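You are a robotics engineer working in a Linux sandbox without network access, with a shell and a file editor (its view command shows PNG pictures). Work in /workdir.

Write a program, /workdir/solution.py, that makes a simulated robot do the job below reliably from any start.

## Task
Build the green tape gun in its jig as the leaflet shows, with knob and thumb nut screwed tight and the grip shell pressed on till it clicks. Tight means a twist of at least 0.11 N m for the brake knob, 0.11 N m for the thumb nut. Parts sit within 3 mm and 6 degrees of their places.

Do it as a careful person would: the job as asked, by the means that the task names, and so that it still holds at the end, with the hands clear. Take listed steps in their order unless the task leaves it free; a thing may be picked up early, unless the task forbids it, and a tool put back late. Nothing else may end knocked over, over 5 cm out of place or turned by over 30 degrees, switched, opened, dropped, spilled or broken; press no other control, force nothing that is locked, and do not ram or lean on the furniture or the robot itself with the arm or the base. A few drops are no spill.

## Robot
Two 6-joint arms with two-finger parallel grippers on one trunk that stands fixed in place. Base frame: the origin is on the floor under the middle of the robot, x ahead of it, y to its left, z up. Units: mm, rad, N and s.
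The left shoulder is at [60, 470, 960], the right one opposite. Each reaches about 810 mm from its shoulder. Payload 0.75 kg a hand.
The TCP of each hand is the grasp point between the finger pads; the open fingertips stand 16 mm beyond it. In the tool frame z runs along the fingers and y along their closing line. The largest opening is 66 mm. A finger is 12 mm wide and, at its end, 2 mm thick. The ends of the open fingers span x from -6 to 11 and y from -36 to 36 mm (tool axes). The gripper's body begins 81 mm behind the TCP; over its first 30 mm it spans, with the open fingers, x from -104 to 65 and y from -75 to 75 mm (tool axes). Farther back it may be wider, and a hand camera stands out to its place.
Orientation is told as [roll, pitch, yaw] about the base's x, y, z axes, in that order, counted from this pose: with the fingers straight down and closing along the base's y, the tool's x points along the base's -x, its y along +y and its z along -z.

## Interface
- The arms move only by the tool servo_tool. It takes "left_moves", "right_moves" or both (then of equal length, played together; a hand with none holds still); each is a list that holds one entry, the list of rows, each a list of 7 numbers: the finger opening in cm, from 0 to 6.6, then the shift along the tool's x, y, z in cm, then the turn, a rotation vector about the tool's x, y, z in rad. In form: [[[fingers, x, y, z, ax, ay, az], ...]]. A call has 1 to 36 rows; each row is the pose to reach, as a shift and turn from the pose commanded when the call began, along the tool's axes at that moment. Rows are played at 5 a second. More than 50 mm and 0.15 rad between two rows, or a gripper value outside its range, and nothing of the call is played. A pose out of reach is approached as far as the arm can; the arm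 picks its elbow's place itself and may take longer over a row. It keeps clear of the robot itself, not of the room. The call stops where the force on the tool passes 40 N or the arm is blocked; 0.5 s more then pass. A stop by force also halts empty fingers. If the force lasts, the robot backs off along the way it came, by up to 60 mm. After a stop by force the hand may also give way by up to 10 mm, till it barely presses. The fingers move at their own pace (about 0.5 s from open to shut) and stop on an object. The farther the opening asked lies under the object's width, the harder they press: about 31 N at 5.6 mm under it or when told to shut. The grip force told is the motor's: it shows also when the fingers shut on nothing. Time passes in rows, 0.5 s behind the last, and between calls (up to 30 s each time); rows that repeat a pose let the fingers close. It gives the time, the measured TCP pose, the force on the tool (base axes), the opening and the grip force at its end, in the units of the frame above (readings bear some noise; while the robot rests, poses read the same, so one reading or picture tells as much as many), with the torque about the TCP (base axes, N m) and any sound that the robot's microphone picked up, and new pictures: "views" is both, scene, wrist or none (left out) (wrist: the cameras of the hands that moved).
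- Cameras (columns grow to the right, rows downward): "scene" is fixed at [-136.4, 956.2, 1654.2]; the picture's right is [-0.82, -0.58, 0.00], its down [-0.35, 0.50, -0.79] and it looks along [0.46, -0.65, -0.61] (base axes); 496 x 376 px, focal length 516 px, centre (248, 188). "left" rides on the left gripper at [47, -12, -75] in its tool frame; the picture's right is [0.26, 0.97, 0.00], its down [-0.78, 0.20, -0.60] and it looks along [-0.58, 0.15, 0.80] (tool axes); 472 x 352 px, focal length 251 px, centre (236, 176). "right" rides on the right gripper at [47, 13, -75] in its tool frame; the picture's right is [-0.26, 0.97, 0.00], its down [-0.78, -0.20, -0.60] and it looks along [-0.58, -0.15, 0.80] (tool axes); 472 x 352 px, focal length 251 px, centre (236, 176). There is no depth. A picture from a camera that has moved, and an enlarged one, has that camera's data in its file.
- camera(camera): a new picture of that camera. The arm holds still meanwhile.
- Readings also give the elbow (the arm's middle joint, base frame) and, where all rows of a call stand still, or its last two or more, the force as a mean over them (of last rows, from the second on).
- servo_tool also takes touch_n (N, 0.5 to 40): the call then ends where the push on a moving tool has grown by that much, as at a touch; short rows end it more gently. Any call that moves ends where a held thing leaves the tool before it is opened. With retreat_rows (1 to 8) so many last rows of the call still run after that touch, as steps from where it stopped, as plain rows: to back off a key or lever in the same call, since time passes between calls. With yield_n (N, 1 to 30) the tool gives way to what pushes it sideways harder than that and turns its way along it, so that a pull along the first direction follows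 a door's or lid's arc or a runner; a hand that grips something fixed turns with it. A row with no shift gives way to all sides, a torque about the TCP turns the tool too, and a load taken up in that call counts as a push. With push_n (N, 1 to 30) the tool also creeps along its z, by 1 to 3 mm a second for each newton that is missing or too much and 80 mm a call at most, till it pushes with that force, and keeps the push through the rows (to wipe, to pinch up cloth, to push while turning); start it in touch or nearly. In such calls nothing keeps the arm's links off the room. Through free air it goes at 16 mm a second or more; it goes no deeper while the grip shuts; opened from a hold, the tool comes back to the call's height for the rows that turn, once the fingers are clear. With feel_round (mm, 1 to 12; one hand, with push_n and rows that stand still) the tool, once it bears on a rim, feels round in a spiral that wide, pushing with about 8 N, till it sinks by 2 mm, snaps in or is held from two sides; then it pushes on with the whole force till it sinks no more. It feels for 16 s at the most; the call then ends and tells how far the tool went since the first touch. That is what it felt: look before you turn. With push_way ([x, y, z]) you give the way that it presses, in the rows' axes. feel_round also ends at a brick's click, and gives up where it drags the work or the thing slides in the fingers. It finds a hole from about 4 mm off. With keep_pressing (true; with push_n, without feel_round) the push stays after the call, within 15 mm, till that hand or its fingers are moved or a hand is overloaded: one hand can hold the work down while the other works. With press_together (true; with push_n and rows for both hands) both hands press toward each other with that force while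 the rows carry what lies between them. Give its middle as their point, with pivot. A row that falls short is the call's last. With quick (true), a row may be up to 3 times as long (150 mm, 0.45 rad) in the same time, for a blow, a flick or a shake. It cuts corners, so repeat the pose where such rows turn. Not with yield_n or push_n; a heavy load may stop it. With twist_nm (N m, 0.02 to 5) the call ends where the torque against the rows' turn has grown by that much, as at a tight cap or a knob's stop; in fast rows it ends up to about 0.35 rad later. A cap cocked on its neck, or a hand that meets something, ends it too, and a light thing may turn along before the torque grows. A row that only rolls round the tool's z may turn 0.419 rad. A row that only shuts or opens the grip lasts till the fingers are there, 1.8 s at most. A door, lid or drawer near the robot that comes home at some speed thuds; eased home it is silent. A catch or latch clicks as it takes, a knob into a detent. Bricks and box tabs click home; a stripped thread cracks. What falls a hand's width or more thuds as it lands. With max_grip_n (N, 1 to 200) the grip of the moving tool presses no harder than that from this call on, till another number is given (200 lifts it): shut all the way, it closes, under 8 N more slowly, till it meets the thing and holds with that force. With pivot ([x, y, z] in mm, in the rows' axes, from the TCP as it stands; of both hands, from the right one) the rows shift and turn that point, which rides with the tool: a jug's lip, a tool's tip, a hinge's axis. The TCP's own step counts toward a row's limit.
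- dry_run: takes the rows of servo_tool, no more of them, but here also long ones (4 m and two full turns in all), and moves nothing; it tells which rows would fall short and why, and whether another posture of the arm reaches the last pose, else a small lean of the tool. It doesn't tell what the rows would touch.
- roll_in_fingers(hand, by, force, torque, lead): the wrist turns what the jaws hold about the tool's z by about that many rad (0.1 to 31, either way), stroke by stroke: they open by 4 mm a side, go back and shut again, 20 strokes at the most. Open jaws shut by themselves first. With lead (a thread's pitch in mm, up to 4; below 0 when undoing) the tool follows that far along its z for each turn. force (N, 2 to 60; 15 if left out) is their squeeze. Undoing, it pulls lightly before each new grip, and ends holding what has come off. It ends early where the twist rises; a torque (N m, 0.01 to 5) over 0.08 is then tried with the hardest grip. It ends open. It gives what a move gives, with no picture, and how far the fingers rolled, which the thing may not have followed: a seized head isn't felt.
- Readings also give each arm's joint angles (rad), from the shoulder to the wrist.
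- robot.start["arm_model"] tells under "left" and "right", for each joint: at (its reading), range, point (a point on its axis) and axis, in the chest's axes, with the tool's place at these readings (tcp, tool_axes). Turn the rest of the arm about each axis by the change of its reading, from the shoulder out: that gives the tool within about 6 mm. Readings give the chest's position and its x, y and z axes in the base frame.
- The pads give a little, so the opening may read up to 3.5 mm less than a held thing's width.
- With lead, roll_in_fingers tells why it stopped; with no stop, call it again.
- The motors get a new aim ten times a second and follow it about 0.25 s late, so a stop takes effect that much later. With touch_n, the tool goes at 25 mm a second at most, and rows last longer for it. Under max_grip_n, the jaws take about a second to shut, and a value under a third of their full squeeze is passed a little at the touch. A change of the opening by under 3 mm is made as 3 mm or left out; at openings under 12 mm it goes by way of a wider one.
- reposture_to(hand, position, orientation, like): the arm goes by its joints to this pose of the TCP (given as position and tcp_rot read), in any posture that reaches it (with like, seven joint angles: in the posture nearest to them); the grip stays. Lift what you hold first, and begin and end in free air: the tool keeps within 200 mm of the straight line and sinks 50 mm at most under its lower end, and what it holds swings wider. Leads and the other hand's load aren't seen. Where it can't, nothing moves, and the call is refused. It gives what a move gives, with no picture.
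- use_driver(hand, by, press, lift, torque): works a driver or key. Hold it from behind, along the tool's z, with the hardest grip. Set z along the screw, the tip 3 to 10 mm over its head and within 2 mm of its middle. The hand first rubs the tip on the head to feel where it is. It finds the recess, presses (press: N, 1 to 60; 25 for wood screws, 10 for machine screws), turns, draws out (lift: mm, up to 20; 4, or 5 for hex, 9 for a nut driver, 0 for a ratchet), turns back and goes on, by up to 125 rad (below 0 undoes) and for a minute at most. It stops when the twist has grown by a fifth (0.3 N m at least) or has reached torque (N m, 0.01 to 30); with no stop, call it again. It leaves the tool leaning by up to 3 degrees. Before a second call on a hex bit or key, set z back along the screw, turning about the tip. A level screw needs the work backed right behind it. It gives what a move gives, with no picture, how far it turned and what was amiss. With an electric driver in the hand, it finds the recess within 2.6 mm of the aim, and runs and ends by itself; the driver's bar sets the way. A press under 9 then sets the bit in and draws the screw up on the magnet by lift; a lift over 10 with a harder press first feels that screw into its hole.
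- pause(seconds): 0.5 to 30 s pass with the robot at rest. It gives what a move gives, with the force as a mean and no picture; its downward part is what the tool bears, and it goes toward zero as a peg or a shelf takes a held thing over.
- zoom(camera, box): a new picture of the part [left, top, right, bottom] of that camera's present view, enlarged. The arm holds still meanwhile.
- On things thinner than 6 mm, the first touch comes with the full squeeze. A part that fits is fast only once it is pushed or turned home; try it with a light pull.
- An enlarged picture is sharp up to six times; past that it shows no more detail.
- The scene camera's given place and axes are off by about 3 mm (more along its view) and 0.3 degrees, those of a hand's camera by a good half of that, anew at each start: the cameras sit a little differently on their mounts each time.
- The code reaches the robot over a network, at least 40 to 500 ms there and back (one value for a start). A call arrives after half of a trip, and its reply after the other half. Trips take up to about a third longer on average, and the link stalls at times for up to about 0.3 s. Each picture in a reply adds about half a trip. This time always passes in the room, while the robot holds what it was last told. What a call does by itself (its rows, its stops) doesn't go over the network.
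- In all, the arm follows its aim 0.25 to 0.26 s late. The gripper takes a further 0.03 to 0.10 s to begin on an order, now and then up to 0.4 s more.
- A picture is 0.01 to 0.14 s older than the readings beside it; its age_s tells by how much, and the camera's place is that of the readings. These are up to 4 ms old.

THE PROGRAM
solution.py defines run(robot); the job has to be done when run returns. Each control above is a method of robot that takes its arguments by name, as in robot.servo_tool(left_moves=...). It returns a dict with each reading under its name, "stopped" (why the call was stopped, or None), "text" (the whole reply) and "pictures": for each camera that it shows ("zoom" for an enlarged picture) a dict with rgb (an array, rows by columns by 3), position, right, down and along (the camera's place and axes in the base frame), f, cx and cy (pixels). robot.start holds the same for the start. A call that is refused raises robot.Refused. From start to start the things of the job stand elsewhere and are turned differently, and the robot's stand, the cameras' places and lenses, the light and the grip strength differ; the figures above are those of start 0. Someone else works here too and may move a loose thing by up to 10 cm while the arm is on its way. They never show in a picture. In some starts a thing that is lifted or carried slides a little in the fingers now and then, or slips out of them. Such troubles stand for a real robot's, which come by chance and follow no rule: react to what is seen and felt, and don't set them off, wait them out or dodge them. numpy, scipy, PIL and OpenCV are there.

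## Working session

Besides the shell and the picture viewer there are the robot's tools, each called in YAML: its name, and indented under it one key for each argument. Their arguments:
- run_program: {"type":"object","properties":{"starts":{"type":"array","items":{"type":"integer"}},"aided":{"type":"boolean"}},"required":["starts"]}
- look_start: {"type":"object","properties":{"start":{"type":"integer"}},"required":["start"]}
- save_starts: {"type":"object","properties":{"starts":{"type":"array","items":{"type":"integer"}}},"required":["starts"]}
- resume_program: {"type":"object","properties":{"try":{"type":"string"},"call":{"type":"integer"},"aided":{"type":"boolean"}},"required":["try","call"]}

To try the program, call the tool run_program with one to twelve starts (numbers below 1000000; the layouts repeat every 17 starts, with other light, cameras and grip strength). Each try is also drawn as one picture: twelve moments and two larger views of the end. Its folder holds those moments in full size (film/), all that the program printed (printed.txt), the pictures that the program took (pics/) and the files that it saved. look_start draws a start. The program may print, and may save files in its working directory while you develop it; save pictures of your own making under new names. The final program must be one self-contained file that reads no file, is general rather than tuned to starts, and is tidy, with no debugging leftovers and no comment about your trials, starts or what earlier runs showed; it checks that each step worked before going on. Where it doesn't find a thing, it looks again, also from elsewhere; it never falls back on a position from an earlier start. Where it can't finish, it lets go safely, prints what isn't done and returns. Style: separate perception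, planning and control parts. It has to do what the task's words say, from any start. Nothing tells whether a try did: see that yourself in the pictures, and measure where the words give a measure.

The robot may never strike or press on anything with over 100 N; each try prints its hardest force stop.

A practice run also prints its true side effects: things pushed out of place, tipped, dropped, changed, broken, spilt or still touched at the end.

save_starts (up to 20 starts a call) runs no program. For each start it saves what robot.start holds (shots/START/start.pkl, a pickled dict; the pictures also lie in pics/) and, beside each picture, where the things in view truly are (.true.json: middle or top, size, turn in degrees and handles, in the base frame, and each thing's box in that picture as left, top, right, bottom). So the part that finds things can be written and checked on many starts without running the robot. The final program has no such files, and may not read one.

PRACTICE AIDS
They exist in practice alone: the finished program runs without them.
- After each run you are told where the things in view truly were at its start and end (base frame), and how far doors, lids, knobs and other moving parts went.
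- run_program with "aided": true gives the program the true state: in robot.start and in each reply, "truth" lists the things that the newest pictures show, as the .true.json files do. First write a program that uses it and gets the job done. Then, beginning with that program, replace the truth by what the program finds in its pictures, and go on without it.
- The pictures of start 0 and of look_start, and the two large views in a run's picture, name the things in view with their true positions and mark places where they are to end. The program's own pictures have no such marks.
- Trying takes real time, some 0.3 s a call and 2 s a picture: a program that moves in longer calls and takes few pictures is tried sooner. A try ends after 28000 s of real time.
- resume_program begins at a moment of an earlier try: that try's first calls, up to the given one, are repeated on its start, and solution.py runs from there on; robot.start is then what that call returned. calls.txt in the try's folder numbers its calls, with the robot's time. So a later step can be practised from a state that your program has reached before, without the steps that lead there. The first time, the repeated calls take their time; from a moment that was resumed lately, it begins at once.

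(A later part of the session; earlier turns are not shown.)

```bash
cd /workdir && awk 'NR>=480 && NR<=900' runs/047_start154/calls.txt | awk '{printf "%s:%s:%s%s ", $1,$2,substr($4,1,3), (NF>4? "["$5" "$6" "$7" "$8" "$9"]":"")} END{print ""}' | fold -w 220; ls runs/047_start154/pics | grep png | sed -n 95,200p | tr '\n' ' '; ls dev; cat tr.sh; cat build.py; cat mont.py
```

```text
480:1183.0:ser 481:1184.5:ser 482:1185.7:ser 483:1188.4:ser 484:1188.8:cam 485:1189.3:zoo 486:1190.0:cam 487:1190.5:zoo 488:1196.0:ser 489:1199.0:ser 490:1200.9:ser 491:1205.0:ser 492:1205.3:cam 493:1206.3:cam 494:1206.8
:zoo 495:1209.2:ser 496:1211.5:ser 497:1213.7:ser 498:1215.6:ser 499:1215.9:cam 500:1216.4:zoo 501:1217.4:cam 502:1217.9:zoo 503:1220.6:ser 504:1222.2:ser 505:1223.3:ser 506:1224.5:ser 507:1227.0:ser 508:1228.3:ser 509:1
228.6:cam 510:1229.2:zoo 511:1230.0:cam 512:1230.5:zoo 513:1239.7:ser 514:1244.0:ser 515:1244.4:cam 516:1244.9:zoo 517:1247.5:ser 518:1249.4:ser 519:1250.4:ser 520:1252.3:ser 521:1254.5:ser 522:1254.9:cam 523:1255.4:zoo 
524:1261.6:ser 525:1263.5:ser 526:1268.6:ser 527:1268.9:cam 528:1269.5:zoo 529:1270.4:cam 530:1271.0:zoo 531:1274.1:ser 532:1276.4:ser 533:1278.7:ser 534:1279.0:cam 535:1279.6:zoo 536:1280.3:cam 537:1280.9:zoo 538:1284.2
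:ser 539:1286.1:ser 540:1286.4:cam 541:1286.9:zoo 542:1287.8:cam 543:1288.3:zoo 544:1291.1:ser 545:1292.4:ser 546:1294.8:ser 547:1296.1:ser 548:1296.6:cam 549:1297.1:zoo 550:1297.9:cam 551:1298.5:zoo 552:1305.2:ser 553:1
307.3:ser 554:1307.7:cam 555:1308.2:zoo 556:1310.5:ser 557:1313.7:ser 558:1315.6:ser 559:1324.5:ser 560:1328.5:ser 561:1337.2:ser 562:1341.1:ser 563:1348.9:ser 564:1353.0:ser 565:1360.9:ser 566:1365.0:ser 567:1373.6:ser 
568:1377.7:ser 569:1387.2:ser 570:1391.5:ser 571:1400.2:ser 572:1404.2:ser 573:1412.1:ser 574:1416.1:ser 575:1424.8:ser 576:1429.1:ser 577:1437.3:ser 578:1441.4:ser 579:1450.9:ser 580:1455.0:ser 581:1462.7:ser 582:1466.7
:ser 583:1474.2:ser 584:1478.3:ser 585:1487.5:ser 586:1491.4:ser 587:1498.9:ser 588:1503.2:ser 589:1512.0:ser 590:1516.1:ser 591:1524.0:ser 592:1528.0:ser 593:1535.1:ser 594:1539.2:ser 595:1546.6:ser 596:1550.7:ser 597:1
558.6:ser 598:1562.7:ser 599:1570.1:ser 600:1574.2:ser 601:1581.7:ser 602:1585.8:ser 603:1594.2:ser 604:1598.3:ser 605:1607.4:ser 606:1611.5:ser 607:1618.6:ser 608:1622.7:ser 609:1630.5:ser 610:1634.6:ser 611:1642.5:ser 
612:1646.6:ser 613:1654.2:ser 614:1658.1:ser 615:1667.2:ser 616:1671.3:ser 617:1678.5:ser 618:1682.6:ser 619:1690.7:ser 620:1694.8:ser 621:1702.6:ser 622:1706.9:ser 623:1715.6:ser 624:1719.7:ser 625:1721.0:ser 626:1726.7
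:ser 627:1727.0:cam 628:1727.6:zoo 629:1728.8:cam 630:1729.3:zoo 631:1737.2:ser 632:1741.8:ser 633:1742.2:cam 634:1742.7:zoo 635:1745.4:ser 636:1748.7:ser 637:1750.5:ser 638:1759.6:ser 639:1763.9:ser 640:1772.6:ser 641:1
776.7:ser 642:1785.3:ser 643:1789.4:ser 644:1798.0:ser 645:1801.9:ser 646:1809.8:ser 647:1813.9:ser 648:1822.5:ser 649:1826.8:ser 650:1834.9:ser 651:1839.0:ser 652:1848.0:ser 653:1852.3:ser 654:1860.6:ser 655:1864.6:ser 
656:1871.7:ser 657:1875.8:ser 658:1883.3:ser 659:1887.3:ser 660:1894.4:ser 661:1898.4:ser 662:1906.3:ser 663:1910.3:ser 664:1918.0:ser 665:1922.4:ser 666:1931.1:ser 667:1935.2:ser 668:1942.5:ser 669:1946.6:ser 670:1954.0
:ser 671:1958.2:ser 672:1966.9:ser 673:1971.0:ser 674:1978.5:ser 675:1982.5:ser 676:1991.2:ser 677:1995.5:ser 678:2002.9:ser 679:2007.0:ser 680:2014.1:ser 681:2018.5:ser 682:2026.4:ser 683:2030.5:ser 684:2039.2:ser 685:2
043.3:ser 686:2051.2:ser 687:2055.2:ser 688:2062.7:ser 689:2066.8:ser 690:2074.7:ser 691:2078.7:ser 692:2086.6:ser 693:2090.9:ser 694:2099.6:ser 695:2103.7:ser 696:2110.6:ser 697:2114.8:ser 698:2122.3:ser 699:2126.3:ser 
700:2134.6:ser 701:2138.5:ser 702:2146.6:ser 703:2150.7:ser 704:2151.9:ser 705:2157.8:ser 706:2158.2:cam 707:2158.8:zoo 708:2160.0:cam 709:2160.5:zoo 710:2168.3:ser 711:2172.8:ser 712:2173.2:cam 713:2173.7:zoo 714:2176.1
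:ser 715:2179.4:ser 716:2181.3:ser 717:2189.1:ser 718:2193.2:ser 719:2200.7:ser 720:2204.8:ser 721:2214.6:ser 722:2218.5:ser 723:2227.2:ser 724:2231.4:ser 725:2239.4:ser 726:2243.3:ser 727:2252.1:ser 728:2256.2:ser 729:2
263.7:ser 730:2267.7:ser 731:2276.0:ser 732:2280.0:ser 733:2289.1:ser 734:2293.2:ser 735:2301.8:ser 736:2306.1:ser 737:2315.0:ser 738:2319.1:ser 739:2326.6:ser 740:2330.9:ser 741:2339.2:ser 742:2343.3:ser 743:2350.4:ser 
744:2354.5:ser 745:2362.8:ser 746:2367.0:ser 747:2376.9:ser 748:2380.8:ser 749:2389.9:ser 750:2394.0:ser 751:2401.5:ser 752:2405.6:ser 753:2413.9:ser 754:2417.9:ser 755:2426.2:ser 756:2430.5:ser 757:2437.6:ser 758:2441.7
:ser 759:2448.9:ser 760:2453.4:ser 761:2461.7:ser 762:2465.8:ser 763:2473.2:ser 764:2477.5:ser 765:2485.8:ser 766:2489.8:ser 767:2497.7:ser 768:2501.8:ser 769:2510.3:ser 770:2514.3:ser 771:2523.2:ser 772:2527.3:ser 773:2
535.3:ser 774:2539.4:ser 775:2547.3:ser 776:2551.5:ser 777:2558.9:ser 778:2562.8:ser 779:2572.3:ser 780:2576.3:ser 781:2584.8:ser 782:2589.1:ser 783:2590.4:ser 784:2597.3:ser 785:2598.9:ser 786:2599.3:cam 787:2599.8:zoo 
788:2601.0:cam 789:2601.5:zoo 790:2610.2:ser 791:2611.8:ser 792:2616.4:ser 793:2616.7:cam 794:2617.2:zoo 795:2619.7:ser 796:2623.0:ser 797:2624.9:ser 798:2632.2:ser 799:2636.2:ser 800:2645.1:ser 801:2649.3:ser 802:2658.2
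:ser 803:2662.3:ser 804:2670.6:ser 805:2674.7:ser 806:2683.8:ser 807:2687.7:ser 808:2697.0:ser 809:2701.0:ser 810:2708.7:ser 811:2712.8:ser 812:2721.1:ser 813:2725.2:ser 814:2732.8:ser 815:2736.9:ser 816:2744.4:ser 817:2
748.7:ser 818:2757.8:ser 819:2761.9:ser 820:2770.1:ser 821:2774.2:ser 822:2781.3:ser 823:2785.4:ser 824:2793.7:ser 825:2797.7:ser 826:2805.2:ser 827:2809.3:ser 828:2817.6:ser 829:2821.6:ser 830:2830.3:ser 831:2834.6:ser 
832:2842.5:ser 833:2846.5:ser 834:2854.8:ser 835:2859.1:ser 836:2867.5:ser 837:2871.6:ser 838:2879.1:ser 839:2883.3:ser 840:2893.2:ser 841:2897.3:ser 842:2906.4:ser 843:2910.4:ser 844:2919.1:ser 845:2923.4:ser 846:2930.9
:ser 847:2934.9:ser 848:2943.4:ser 849:2947.4:ser 850:2956.7:ser 851:2960.8:ser 852:2968.7:ser 853:2972.8:ser 854:2981.5:ser 855:2985.6:ser 856:2993.0:ser 857:2996.9:ser 858:3006.0:ser 859:3010.0:ser 860:3018.7:ser 861:3
022.8:ser 862:3031.1:ser 863:3035.1:ser 864:3036.4:ser 865:3043.3:ser 866:3045.5:ser 867:3045.9:cam 868:3046.4:zoo 869:3047.6:cam 870:3048.2:zoo 871:3056.8:ser 872:3059.0:ser 873:3063.6:ser 874:3064.0:cam 875:3064.5:zoo 
876:3067.2:ser 877:3070.4:ser 878:3072.3:ser 879:3081.1:ser 880:3085.2:ser 881:3093.7:ser 882:3097.7:ser 883:3105.2:ser 884:3109.3:ser 885:3117.8:ser 886:3121.8:ser 887:3129.7:ser 888:3133.8:ser 889:3142.3:ser 890:3146.3
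:ser 891:3154.1:ser 892:3158.2:ser 893:3167.8:ser 894:3171.7:ser 895:3179.6:ser 896:3183.8:ser 897:3192.1:ser 898:3196.2:ser 899:3204.1:ser 900:3208.2:ser 
1591_zoom.png 159_left.png 160_right.png 161_zoom.png 1665_right.png 1666_zoom.png 1667_left.png 1668_zoom.png 1672_right.png 1673_zoom.png 172_right.png 173_zoom.png 1746_right.png 1747_zoom.png 1748_left.png 1749_zoom.png 1752_right.png 1753_zoom.png 177_left.png 178_zoom.png 1828_right.png 1829_zoom.png 1830_left.png 1831_zoom.png 1835_right.png 1836_zoom.png 185_left.png 186_zoom.png 1909_right.png 1910_zoom.png 1911_left.png 1912_zoom.png 1915_right.png 1916_zoom.png 193_left.png 194_zoom.png 195_right.png 196_zoom.png 1988_right.png 1989_zoom.png 1990_left.png 1991_zoom.png 1994_right.png 1995_zoom.png 203_left.png 204_zoom.png 205_right.png 2068_right.png 2069_zoom.png 206_zoom.png 2070_left.png 2071_zoom.png 2074_right.png 2075_zoom.png 208_left.png 209_zoom.png 210_right.png 211_zoom.png 2151_right.png 2152_zoom.png 2153_left.png 2154_zoom.png 2158_right.png 2159_zoom.png 216_left.png 218_zoom.png 219_right.png 220_zoom.png 2233_right.png 2234_zoom.png 2235_left.png 2236_zoom.png 2239_right.png 2240_zoom.png 224_left.png 225_zoom.png 2315_right.png 2316_zoom.png 2317_left.png 2318_zoom.png 2322_right.png 2323_zoom.png 2397_right.png 2398_zoom.png 2399_left.png 2400_zoom.png 2403_right.png 2404_zoom.png 2479_right.png 2480_zoom.png 2481_left.png 2482_zoom.png 2486_right.png 2487_zoom.png 2512_right.png 2513_zoom.png 2514_left.png 2515_zoom.png 2517_right.png 2518_zoom.png 2519_left.png 2520_zoom.png 2524_right.png 2525_zoom.png 2598_right.png 2599_zoom.png __pycache__
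ba.py
c1.py
c2.py
c3.py
c4.py
c5.py
c6.py
c7.py
c8.py
c9.py
cams.pkl
colours.pkl
data.py
devsol.py
drive.py
dumps.py
dv.py
e1.py
e2.py
e3.py
e4.py
ed.py
final_v1.py
final_v2.py
g1.py
g2.py
g3.py
harness.py
k.py
labels.pkl
ld.py
n1.py
n2.py
n3.py
p1.py
p2.py
p3.py
p4.py
p5.py
p6.py
p7.py
p8.py
par.json
pm.py
q1.py
q2.py
q3.py
q4.py
q5.py
r1.py
raw.py
replay.py
s1.py
sag.py
sol.py
src_bak1
src_bak2
src_bak3
src_bak4
src_bak5
src_bak6
src_bak7
src_bak8
src_bak9
survey.pkl
sv.py
sv2.py
sv3.py
sv4.py
sv5.py
sv6.py
sv7.py
t1.py
t2.py
t3.py
t4.py
t5.py
t6.py
t7.py
t8.py
trace.txt
two.sh
v1.py
v2.py
w1.py
worlds.pkl
x1.py
x2.py
y1.py
y2.py
y3.py
y4.py
#!/bin/bash
# tr.sh run [from-pattern] [lines] [exclude]
f=$(ls -d /workdir/runs/$1* | head -1)/trace.txt
sed -n "/${2:-.}/,\$p" $f | grep -v "${4:-stroke\|turned\|found}" | cut -c1-${W:-170} | head -${3:-60}
import glob,sys,re
def code(): return ''.join(open(f).read().rstrip()+'\n\n\n' for f in sorted(glob.glob('/workdir/src/*.py'))).rstrip()+'\n'
def final():
    s=re.sub(r'    def trace\(self, \*what\):\n        pass\n\n','',code())
    s=re.sub(r'^ *self\.trace\(.*\)\n','',s,flags=re.M)
    compile(s,'solution.py','exec'); return s
if __name__=='__main__':
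    open('/workdir/dev/sol.py','w').write(code())
    if len(sys.argv)>1: open(sys.argv[1],'w').write(final())
import sys
from PIL import Image, ImageDraw
def mont(files, out, cols=2, scale=1.0, label=True):
    ims=[Image.open(f).convert('RGB') if isinstance(f,str) else f for f in files]
    w=max(i.width for i in ims); h=max(i.height for i in ims)
    w=int(w*scale); h=int(h*scale)
    rows=(len(ims)+cols-1)//cols
    M=Image.new('RGB',(w*cols,h*rows))
    for k,i in enumerate(ims):
        i=i.resize((int(i.width*scale),int(i.height*scale)),Image.LANCZOS)
        if label and isinstance(files[k],str):
            ImageDraw.Draw(i).text((3,3),'/'.join(files[k].split('/')[-3::2])[-34:],fill=(255,255,0))
        M.paste(i,((k%cols)*w,(k//cols)*h))
    M.save(out)
if __name__=='__main__':
    mont(sys.argv[4:],sys.argv[1],int(sys.argv[2]),float(sys.argv[3]))
```

```bash
cd /workdir && ls runs/047_start158/pics | grep png | tail -40 | tr '\n' ' '; echo; ls runs/047_start155/pics | grep png | tail -40 | tr '\n' ' '; echo; grep -n "def stroke" -A32 src/50_planning.py; grep -n "def screwed" -A14 src/*.py
```

```text
670_zoom.png 674_left.png 676_left.png 678_left.png 680_left.png 682_left.png 684_left.png 687_right.png 689_right.png 691_right.png 693_right.png 695_right.png 697_right.png 700_right.png 701_zoom.png 707_right.png 713_left.png 714_zoom.png 721_left.png 722_right.png 723_zoom.png 728_right.png 729_zoom.png 737_right.png 742_right.png 743_left.png 744_zoom.png 749_right.png 750_left.png 751_zoom.png 765_right.png 766_left.png 767_zoom.png 769_right.png 770_left.png 771_zoom.png 776_right.png 777_zoom.png 778_left.png 779_zoom.png 
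570_left.png 571_zoom.png 575_left.png 576_zoom.png 577_right.png 578_zoom.png 581_left.png 582_zoom.png 583_right.png 584_zoom.png 588_left.png 589_zoom.png 590_right.png 591_zoom.png 596_left.png 597_zoom.png 598_right.png 599_zoom.png 602_left.png 603_zoom.png 664_left.png 665_zoom.png 666_right.png 667_zoom.png 671_right.png 672_zoom.png 680_right.png 685_right.png 686_left.png 687_zoom.png 691_right.png 692_left.png 693_zoom.png 697_right.png 698_left.png 699_zoom.png 704_right.png 705_zoom.png 706_left.png 707_zoom.png 
563:    def strokes(self, side, part, obstacles, bend):
564-        """Clockwise turns about a threaded part with the elbow bent so much: the hand's poses, 5 degrees apart."""
565-        cloud = hand_cloud(int(GRASPS[part.name][0].width + 12))
566-        for grasp in pinches(heights(8), 0, [4], range(-60, 61, 5)):
567-            poses = part.seat @ spin(2, np.radians(np.arange(270, -271, -5))) @ grasp.pose
568-            joints = self.calibration.joints(side, poses)
569-            good = np.isfinite(self.strain(side, poses) + self.strain(side, shifted(poses, UP * 20)))
570-            good &= (joints[:, 2] > Linkage.CRANK + bend) & (np.abs(joints[:, 4]) > 0.22) & (np.abs(joints[:, 3]) < 1.5)
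571-            good[1:] &= np.abs(np.diff(joints, axis=0)).max(1) < 0.3
572-            poses = poses[longest_run(good)]
573-            poses = poses[longest_run(obstacles.clearance(poses, cloud) > 1.1)] if len(poses) else poses
574-            spare = max(len(poses) - 29, 0)
575-            if len(poses):
576-                yield poses[spare // 2:len(poses) - (spare + 1) // 2]
577-
578:    def stroke(self, part, obstacles):
579-        """The hand and the poses that turn a threaded part best, with a well bent elbow if that can be."""
580-        for bend, least in ((0.6, 14), (0.45, 11), (0.25, 4)):
581-            strokes = [(side, poses) for side in SIDES for poses in self.strokes(side, part, obstacles, bend)
582-                       if len(poses) >= least]
583-            if strokes:
584-                return max(strokes, key=lambda stroke: len(stroke[1]) * (0.6 - 0.4 * stroke[1][0, 2, 2]))
585-        return None, None
586-
587-    def touch(self, place, obstacles, onward):
588-        """The best way to bring the shut fingertips to a place, and from there to the offsets."""
589-        options = []
590-        for side in SIDES:
591-            grasps = pinches([place], 0, [0], range(-55, 56, 5))
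592-            turns = rigid(None, place) @ spin(2, np.radians(np.arange(0, 360, 10))) @ rigid(None, -place)
593-            poses = turns @ poses_of(grasps)[:, None]
594-            costs = np.mean([self.strain(side, shifted(poses, offset)) for offset in onward], 0)
595-            costs += self.effort(side, poses, 20) - 4 * poses[..., 2, 2]
596-            options += self.best_options(side, grasps, poses, costs, obstacles, (0,))
597-        return min(options, key=cost_of)
598-
599-
600-def longest_run(flags):
601-    """The slice of the longest stretch of true flags."""
602-    changes = np.flatnonzero(np.diff(np.r_[0, flags, 0])).reshape(-1, 2)
603-    return slice(*max(changes, key=lambda run: run[1] - run[0], default=(0, 0)))
src/50_planning.py:120:def screwed(pose, axis, degrees, step):
src/50_planning.py-121-    """The hand's poses as it turns clockwise about the axis, bearing down a little and following the thread."""
src/50_planning.py-122-    angles = eased(degrees / step) * degrees
src/50_planning.py-123-    poses = axis @ spin(2, -np.radians(angles)) @ inverse(axis) @ pose
src/50_planning.py-124-    return shifted(poses, -np.outer(angles / 360 + np.minimum(angles / 20, 1.0), UP))
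src/50_planning.py-125-
src/50_planning.py-126-
src/50_planning.py-127-def detour(part, grasp):
src/50_planning.py-128-    """The cost of a new grip: less if the hand can stand the part upright, or else leaves room for the other hand."""
src/50_planning.py-129-    if min((twin @ grasp.pose)[2, 2] for twin in part.twins) < -0.45:
src/50_planning.py-130-        return 18
src/50_planning.py-131-    return 40 - np.linalg.norm(apply(grasp.pose, FINGERTIP) - part.mesh.centre) / 10
src/50_planning.py-132-
src/50_planning.py-133-
src/50_planning.py-134-def hover_height(part):
```

```bash
cd /workdir && P=runs/047_start154/pics; ls $P | grep png | sort -n | awk -F_ '$1>560 && $1<860' | tr '\n' ' '; F=$(ls $P | grep png | sort -n | awk -F_ '$1>575 && $1<760 {print "'$P'/"$0}' | head -20); python3 mont.py tmp/n154.png 5 0.62 $F
P=runs/047_start158/pics; python3 mont.py tmp/e158.png 4 0.8 $P/667_*.png $P/668_*.png $P/669_*.png $P/670_zoom.png $P/765_right.png $P/766_left.png $P/776_right.png $P/778_left.png 2>&1 | tail -1; ls $P | grep png | sort -n | awk -F_ '$1>560 && $1<675' | tr '\n' ' '; cat dev/devsol.py | head -70; grep -n "nut" src/25_models.py src/50_planning.py src/20_shapes.py src/45_scene.py | cut -c1-220
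```

```text
561_zoom.png 562_right.png 563_zoom.png 566_right.png 567_zoom.png 573_right.png 574_zoom.png 578_right.png 579_zoom.png 580_left.png 581_zoom.png 586_right.png 587_zoom.png 588_left.png 589_zoom.png 592_right.png 593_zoom.png 594_left.png 595_zoom.png 600_right.png 601_zoom.png 602_left.png 603_zoom.png 606_right.png 607_zoom.png 684_right.png 685_zoom.png 686_left.png 687_zoom.png 690_right.png 691_zoom.png 767_right.png 768_zoom.png 769_left.png 770_zoom.png 774_right.png 775_zoom.png 851_right.png 852_zoom.png 853_left.png 854_zoom.png 858_right.png 859_zoom.png 561_left.png 562_zoom.png 563_right.png 564_zoom.png 567_left.png 568_zoom.png 569_right.png 570_zoom.png 575_left.png 576_zoom.png 577_right.png 578_zoom.png 583_left.png 584_zoom.png 585_right.png 586_zoom.png 591_left.png 592_zoom.png 646_left.png 647_zoom.png 648_right.png 649_zoom.png 652_right.png 653_zoom.png 667_right.png 668_zoom.png 669_right.png 670_zoom.png 674_left.png import sys
sys.path.insert(0,'/workdir/dev')
from drive import *
def run(robot):
    go(robot,limit=30)
src/25_models.py:77:        "nut": [lathe([(6.9, 0), (6.9, 2.8), (12, 2.81), (12, 12)], "brass")] + bores(circle(3.4), 12),
src/25_models.py:144:    Part("nut", "brass", seat_at(MIDDLE_POST, POST_TOP + 7)),
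src/25_models.py:146:CLOSE_FITS = ("hub", "knob", "guide", "rubber", "cheek", "nut")
src/50_planning.py:35:    "nut": pinches(heights(7.4), 24, [4.5, 2, 0], AROUND),
src/50_planning.py:51:    "nut": pinches(heights(6), 12, [-1], [0], rot_x(90), BOTH, 1.0),
src/50_planning.py:56:ENTRY = dict(washer=78, hub=78, roll=78, knob=78, guide=61.5, rubber=74.4, wiper=61.5, cheek=74.4, nut=74.4, shell=33.4)
src/50_planning.py:57:RELEASE = dict(washer=7, roll=18, knob=4, nut=6)
src/50_planning.py:60:THREADED = ("knob", "nut")
```

View /workdir/tmp/n154.png

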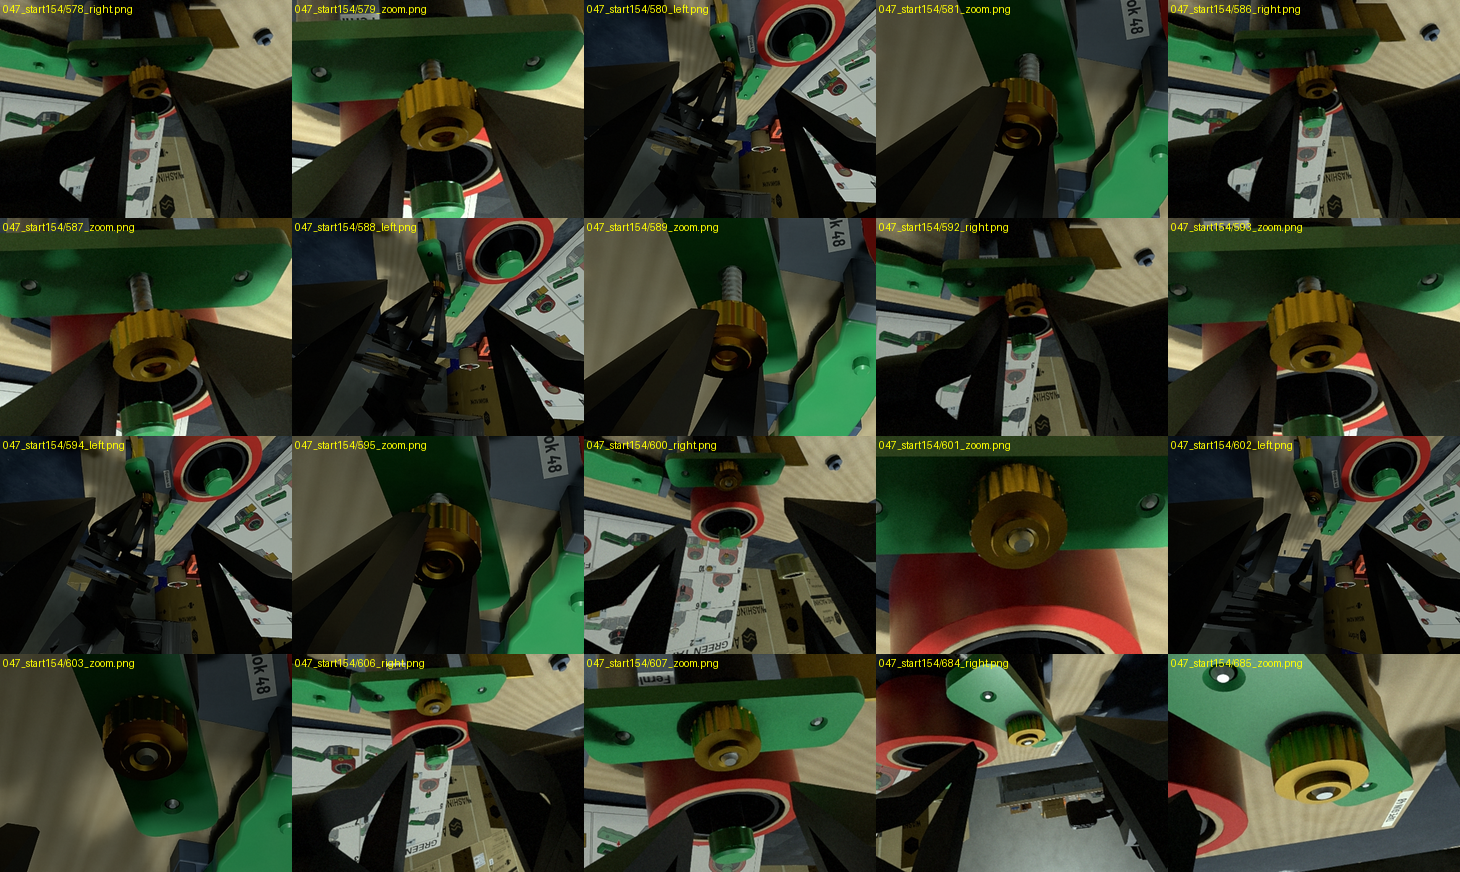

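```bash
cd /workdir && P=runs/047_start154/pics; F=$(ls $P | grep png | sort -n | awk -F_ '$1>520 && $1<578 {print "'$P'/"$0}' | tail -20); python3 mont.py tmp/n154b.png 5 0.62 $F; cat src/37_measure.py; sed -n 60,148p src/25_models.py; grep -n "def right_way_up" -A14 src/*.py; grep -n "def is_on_post" -A14 src/*.py;  grep -n "def nearest_equivalent" -A16 src/*.py; grep -n "def is_near" -A10 src/*.py
```

```text
# ======================================================================
# Perception: measuring a part from close by
# ======================================================================

Match = namedtuple("Match", "pose support score eye")


def is_sure(match):
    return match.support > 0.5 and match.score > 0


def is_possible(part, pose):
    """Whether the part would be neither under the floor nor inside the frame's handle, which looks like the shell."""
    x, y, z = apply(inverse(HANDLE) @ pose, part.mesh.centre)
    return headroom(apply(pose, part.mesh.corners)).min() > -9 and not (abs(x) < 56 and abs(y) < 16 and z < 0)


def refit(part, pose, shots, others, spread, reach=14):
    """The part's pose near the given one; the cameras give within their play so that their views can agree."""
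    body = Placed(pose, spread, part.mesh, part.name)
    cameras = [shot.camera for shot in shots if not shot.enlarged]
    for camera in cameras:
        camera.expected, camera.prior = camera.pose, camera.play if len(cameras) > 1 else None
    fit([shot for shot in shots if not shot.enlarged], [body], others, reach, 200)
    traces = fit(shots, [body], others, 5, 300)
    score, eye = appraise(part, body, shots, others)[0], cameras[0].pose
    for camera in cameras:
        camera.pose, camera.prior = camera.expected, None
    if not is_possible(part, body.pose):
        return Match(body.pose, 0.0, -np.inf, eye)
    supports = [support_of([trace for trace in traces if trace.shot.camera is camera]) for camera in cameras]
    return Match(body.pose, min(filter(None, supports), default=0.0), score / part.mesh.radius / len(shots), eye)


def best_match(matches):
    return max(matches, key=lambda match: match.score)


def either_way(part, match, shots, others):
    """The match, unless the part end over end fits clearly better."""
    rivals = [refit(part, body.pose, shots, others, certainty(2.5, 3), 8) for body in look_alikes(part, Placed(match.pose))]
    return best_match([match] + [rival for rival in rivals if rival.score > max(1.08 * match.score, match.score) + 0.1])


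def measure_lying(part, pose, shots, others):
    """A part that should lie at the pose, though it may be the other way up or have been moved."""
    match = either_way(part, refit(part, pose, shots, others, certainty(2.5, 3)), shots, others)
    centre = apply(pose, part.mesh.centre)
    if match.support < 0.72:
        match = best_match([match, match_near(part, pose, centre, shots, others)])
    if match.support < 0.72 or np.linalg.norm(apply(match.pose, part.mesh.centre) - centre) > 10:
        for place in likely_places(part, shots, others, 2):
            if 15 < np.linalg.norm((place - centre)[:2]) < 130:
                rival = match_near(part, pose, place, shots, others)
                match = rival if rival.support > 0.66 and rival.score > max(1.25 * match.score, 0) else match
    pose = levelled(part, match.pose, 8)
    flat = match if pose is None else refit(part, pose, shots, others, certainty(2.5, [0.4, 0.4, 3]), 6)
    match = flat if flat.support > match.support - 0.04 else match
    return match if match.support + match.score / 20 > 0.64 else match._replace(score=0.0)


def match_near(part, pose, place, shots, others):
    """The best match round a place; where the part's ends look alike, it is taken to be turned as in the pose."""
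    body = search_fully(part, shots, place, others, 18)[2]
    body = min([body] + look_alikes(part, body), key=lambda body: gap(nearest_equivalent(part, body.pose, pose), pose)[1])
    return either_way(part, refit(part, body.pose, shots, others, certainty(2.5, 3), 6), shots, others)


def measure_held(part, hand, held, width, shots, others):
    """A held part, which may have slid along the fingers or swung between them."""
    matches = [refit(part, hand @ held, shots, others, certainty(2.5, 6))]
    if matches[0].support < 0.72:
        pinch = rigid(None, FINGERTIP - 5 * UP)
        slides = grid(np.arange(-16, 17, 2), [0], np.arange(-12, 21, 2)) @ hand[:3, :3].T
        poses = [hand @ pinch @ rigid(rot_y(swing)) @ inverse(pinch) @ start
                 for start in (held, squared(part, held, width)) for swing in range(-90, 91, 6)]
        ranked = rank_turns(part, shots, [(pose[:3, :3], apply(pose, part.mesh.centre) + slides) for pose in poses], 2.0)
        matches += [refit(part, rigid(turn, centre - turn @ part.mesh.centre), shots, others, certainty(2.5, 6), 8)
                    for _, turn, centre in ranked[:3]]
    match = best_match(matches)
    if match.support < 0.6:
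        match = either_way(part, match, shots, others)
    return match if is_pinched(part, inverse(hand) @ match.pose, width) else match._replace(support=0.0, score=-np.inf)


def is_pinched(part, held, width):
    """Whether both pads would be near the part's surface."""
    pads = [FINGERTIP + grid([0], [side * width / 2], [0, -6, -12, -18]) for side in (1, -1)]
    return all(cKDTree(apply(held, part.mesh.cloud)).query(pad)[0].min() < 7 for pad in pads)


def squared(part, held, width):
    """The held part with its nearest faces flat on the pads, and midway between them."""
    closing = held[1, :3]
    faces = [UP, unit(closing * [1, 1, 0])] if part.round else np.eye(3)
    face = max(faces, key=lambda face: abs(face @ closing))
    pinch = rigid(None, FINGERTIP - 5 * UP)
    turn = rotation_between(held[:3, :3] @ face * np.sign(face @ closing), [0, 1, 0])
    held = pinch @ rigid(turn) @ inverse(pinch) @ held
    x, y, z = (apply(held, part.mesh.cloud) - FINGERTIP).T
    across = y[(np.abs(x) < 7) & (np.abs(y) < width / 2 + 8) & (np.abs(z + 12) < 13)]
    return shifted(held, [0, -(across.min() + across.max()) / 2, 0]) if len(across) else held


def measure_offered(part, pose, shots, others):
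    """A part in the other hand, whose place is known to some millimetres only."""
    shifts = grid(*[np.arange(-9, 9.1, 1.5)] * 3)
    centre = apply(pose, part.mesh.centre)
    shift = rank_turns(part, shots, [(pose[:3, :3], centre + shifts)], 2.0)[0][2] - centre
    match = best_match(refit(part, shifted(pose, offset), shots, others, certainty(3, 3), 10) for offset in (np.zeros(3), shift))
    return match if match.support > 0.6 else either_way(part, match, shots, others)


def measure_seated(part, seat, shots, others):
    """A part that should be on its post, at whatever height."""
    heights = np.outer(np.arange(-2, ENTRY[part.name] - part.seat[2, 3] + 2), UP)
    centre = apply(seat, part.mesh.centre)
    rise = rank_turns(part, shots, [(seat[:3, :3], centre + heights)], 1.6)[0][2] - centre
    return best_match(refit(part, shifted(seat, offset), shots, others, certainty([0.7, 0.7, 3], 2), 6)
                      for offset in (np.zeros(3), rise))
def part_solids():
    """Each part as it sits in the gun, with its origin under the middle of its bore."""
    hub = [(44, 0), (44, 2), (35, 2.01), (35, 48.5), (32, 48.51), (32, 2.5), (11, 2.51), (11, 61)]
    roll = [(38.1, 0), (41.2, 0), (51, 0), (51, 48), (41.2, 48), (38.1, 48), (38.1, 0)]
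    return {
        "washer": [lathe([(17, 0), (17, 4)], "felt", sides=32)] + bores(circle(4.7), 4),
        "hub": [lathe(hub, "black", sides=48), decal(circle(4.4), 61, "hole")],
        "roll": [lathe(roll, ["open", "card", "red", "red", "red", "card", "card", "open"], sides=48)],
        "knob": [lathe([(14.6, 0), (14.6, 11.8), (14.2, 11.81), (14.2, 14), (12, 16)], "green", sides=32),
                 decal(circle(3.5), 0, "hole", -1)],
        "guide": [lathe([(7, 0), (7, 51.5)], "white")] + bores(circle(3.4), 51.5),
        "rubber": [lathe([(14.3, 0), (15, 0.8), (15, 50.7), (14.3, 51.5)], "rubber", sides=32)]
        + bores(circle(4.4), 51.5),
        "wiper": [prism(rectangle(13.8, 13.8), 0, 51.5, "yellow"),
                  prism(rectangle(37.1, 1.4, (25.45, 0)), 2, 49.5, "yellow")] + bores(rectangle(7.5, 7.5), 51.5),
        "cheek": [prism(rounded(rectangle(98, 28), 7), 0, 7, "green")] + bores(circle(3.3, sides=16), 7)
        + bores(circle(2.3, (35, 0), 16), 7) + bores(circle(2.3, (-35, 0), 16), 7),
        "nut": [lathe([(6.9, 0), (6.9, 2.8), (12, 2.81), (12, 12)], "brass")] + bores(circle(3.4), 12),
        "shell": [prism(handle_outline(), 0, 14.2, "green"), decal(rectangle(69.5, 15.7, (7.7, 0)), 14.2, "rubber")]
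        + [decal(circle(3.4, (x, 0), 16), 0, "hole", -1) for x in (34, -34)],
    }


FINGER_SECTIONS = [(-81, -20, 20, 8.5, 28), (-62, -22, 22, 7, 28), (-53, -28.5, 29.5, 6, 28),
                   (-46, -28, 27, 5.5, 27.5), (-35, -20.1, 18.4, 5.2, 24.8), (16, -1.4, 8.7, 0, 1)]
HAND_BOXES = [((-21, -75, -105), (22, 75, -81)), ((-36, -36, -142), (36, 36, -95)),
              ((-104, -40, -148), (-36, 40, -105)), ((-28, -28, -235), (28, 28, -140)),
              ((22, -34, -100), (65, 34, -68))]
CAMERA_MOUNTS = {"left": rigid(rotation(np.radians([-31.14, -23.97, 72.45])), [47.2, -12.4, -74.6]),
                 "right": rigid(rotation(np.radians([-25.64, -33.36, 100.78])), [47.1, 12.6, -75.4])}


def finger_solids(opening):
    """Both fingers in the tool frame; only the tapering tips have trustworthy edges."""
    solids = []
    for side in (1, -1):
        rings = [level(np.array([[high, outer], [low, outer], [low, inner], [high, inner]])[::side]
                       * [1, side] + [0, side * opening / 2], z)
                 for z, low, high, inner, outer in FINGER_SECTIONS]
        solids += [Solid(rings[-2:], ["open", "finger", "finger"]), Solid(rings[:-1], "finger", False)]
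    return solids


def hand_solids(opening):
    boxes = [prism(rectangle(*np.subtract(high, low)[:2], np.add(high, low)[:2] / 2), low[2], high[2], "finger", False)
             for low, high in HAND_BOXES]
    return finger_solids(opening) + boxes


BOARD_MESH = Mesh(board_solids(), 2.0)
# The top and the front of the robot's stand, in the base frame.
STAND = np.r_[grid(np.arange(185, 40, -8), np.arange(-640, 641, 8), [825]),
              grid([185], np.arange(-640, 641, 8), np.arange(745, 825, 8))]


class Part:
    """A part's shape and looks, where it goes, and the turns that leave it the same."""

    def __init__(self, name, colour, seat, is_round=True, twins=()):
        self.name, self.colour, self.seat, self.round = name, colour, seat, is_round
        self.mesh = Mesh(part_solids()[name], 1.0)
        self.height = np.ptp(self.mesh.corners[:, 2])
        middle = rigid(None, UP * self.mesh.centre[2])
        self.twins = [np.eye(4)] + [middle @ rigid(turn) @ inverse(middle) for turn in twins]
        points, normals, colours = self.mesh.surface(self.mesh.radius / 6)
        own = colours == COLOUR_NAMES.index(colour)
        self.patches, self.patch_normals = points[own], normals[own]
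        self.patch_area = (self.mesh.radius / 6) ** 2


def seat_at(centre, z, heading=0.0):
    return rigid(rot_z(heading), [*centre, z])


FLIP = (rot_x(180),)
PARTS = {part.name: part for part in (
    Part("washer", "felt", seat_at(AXLE, PLATE), twins=FLIP),
    Part("hub", "black", seat_at(AXLE, PLATE + 4)),
    Part("roll", "red", seat_at(AXLE, PLATE + 6), twins=FLIP),
    Part("knob", "green", seat_at(AXLE, PLATE + 65)),
    Part("guide", "white", seat_at(GUIDE_POST, PLATE), twins=FLIP),
    Part("rubber", "rubber", seat_at(MIDDLE_POST, PLATE), twins=FLIP),
    Part("wiper", "yellow", seat_at(SQUARE_POST, PLATE, POST_HEADING), False, FLIP),
    Part("cheek", "green", seat_at(MIDDLE_POST, POST_TOP, POST_HEADING), False, (rot_z(180), rot_x(180), rot_y(180))),
    Part("nut", "brass", seat_at(MIDDLE_POST, POST_TOP + 7)),
    Part("shell", "green", shifted(HANDLE, UP * 1.5), False))}
CLOSE_FITS = ("hub", "knob", "guide", "rubber", "cheek", "nut")


src/50_planning.py:72:def right_way_up(part, pose):
src/50_planning.py-73-    """Of the poses in which the part looks the same, the most upright one."""
src/50_planning.py-74-    return max((pose @ twin for twin in part.twins), key=lambda turn: round(turn[2, 2], 3))
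src/50_planning.py-75-
src/50_planning.py-76-
src/50_planning.py-77-def nearest_equivalent(part, pose, present):
src/50_planning.py-78-    """Of the poses equivalent to the first, the one turned least from the present one."""
src/50_planning.py-79-    turns = [pose @ twin for twin in part.twins]
src/50_planning.py-80-    if part.round:
src/50_planning.py-81-        turns = [rigid(rotation_between(present[:3, 2], turn[:3, 2]) @ present[:3, :3], turn[:3, 3]) for turn in turns]
src/50_planning.py-82-    return min(turns, key=lambda turn: gap(turn, present)[1])
src/50_planning.py-83-
src/50_planning.py-84-
src/50_planning.py-85-def centred(part, pose):
src/50_planning.py-86-    return pose @ rigid(None, part.mesh.centre)
src/50_planning.py:113:def is_on_post(part, seat, pose):
src/50_planning.py-114-    seat = nearest_equivalent(part, seat, pose)
src/50_planning.py-115-    mouth = mouth_of(part, pose)
src/50_planning.py-116-    offset = mouth - mouth_of(part, seat)
src/50_planning.py-117-    return np.linalg.norm(offset[:2]) < 3.5 and offset[2] > -4 and mouth[2] < ENTRY[part.name] - 1.9 and gap(seat, pose)[1] < 10
src/50_planning.py-118-
src/50_planning.py-119-
src/50_planning.py-120-def screwed(pose, axis, degrees, step):
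src/50_planning.py-121-    """The hand's poses as it turns clockwise about the axis, bearing down a little and following the thread."""
src/50_planning.py-122-    angles = eased(degrees / step) * degrees
src/50_planning.py-123-    poses = axis @ spin(2, -np.radians(angles)) @ inverse(axis) @ pose
src/50_planning.py-124-    return shifted(poses, -np.outer(angles / 360 + np.minimum(angles / 20, 1.0), UP))
src/50_planning.py-125-
src/50_planning.py-126-
src/50_planning.py-127-def detour(part, grasp):
src/50_planning.py:77:def nearest_equivalent(part, pose, present):
src/50_planning.py-78-    """Of the poses equivalent to the first, the one turned least from the present one."""
src/50_planning.py-79-    turns = [pose @ twin for twin in part.twins]
src/50_planning.py-80-    if part.round:
src/50_planning.py-81-        turns = [rigid(rotation_between(present[:3, 2], turn[:3, 2]) @ present[:3, :3], turn[:3, 3]) for turn in turns]
src/50_planning.py-82-    return min(turns, key=lambda turn: gap(turn, present)[1])
src/50_planning.py-83-
src/50_planning.py-84-
src/50_planning.py-85-def centred(part, pose):
src/50_planning.py-86-    return pose @ rigid(None, part.mesh.centre)
src/50_planning.py-87-
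src/50_planning.py-88-
src/50_planning.py-89-def is_near(part, pose, other, mm, degrees):
src/50_planning.py-90-    return np.less(gap(centred(part, nearest_equivalent(part, pose, other)), centred(part, other)), (mm, degrees)).all()
src/50_planning.py-91-
src/50_planning.py-92-
src/50_planning.py-93-def mouth_of(part, pose):
src/50_planning.py:89:def is_near(part, pose, other, mm, degrees):
src/50_planning.py-90-    return np.less(gap(centred(part, nearest_equivalent(part, pose, other)), centred(part, other)), (mm, degrees)).all()
src/50_planning.py-91-
src/50_planning.py-92-
src/50_planning.py-93-def mouth_of(part, pose):
src/50_planning.py-94-    """The middle of the face that points down."""
src/50_planning.py-95-    return apply(pose, UP * (0 if pose[2, 2] > 0 else part.height))
src/50_planning.py-96-
src/50_planning.py-97-
src/50_planning.py-98-def tip_of(part):
src/50_planning.py-99-    """Where the part meets its post."""
```

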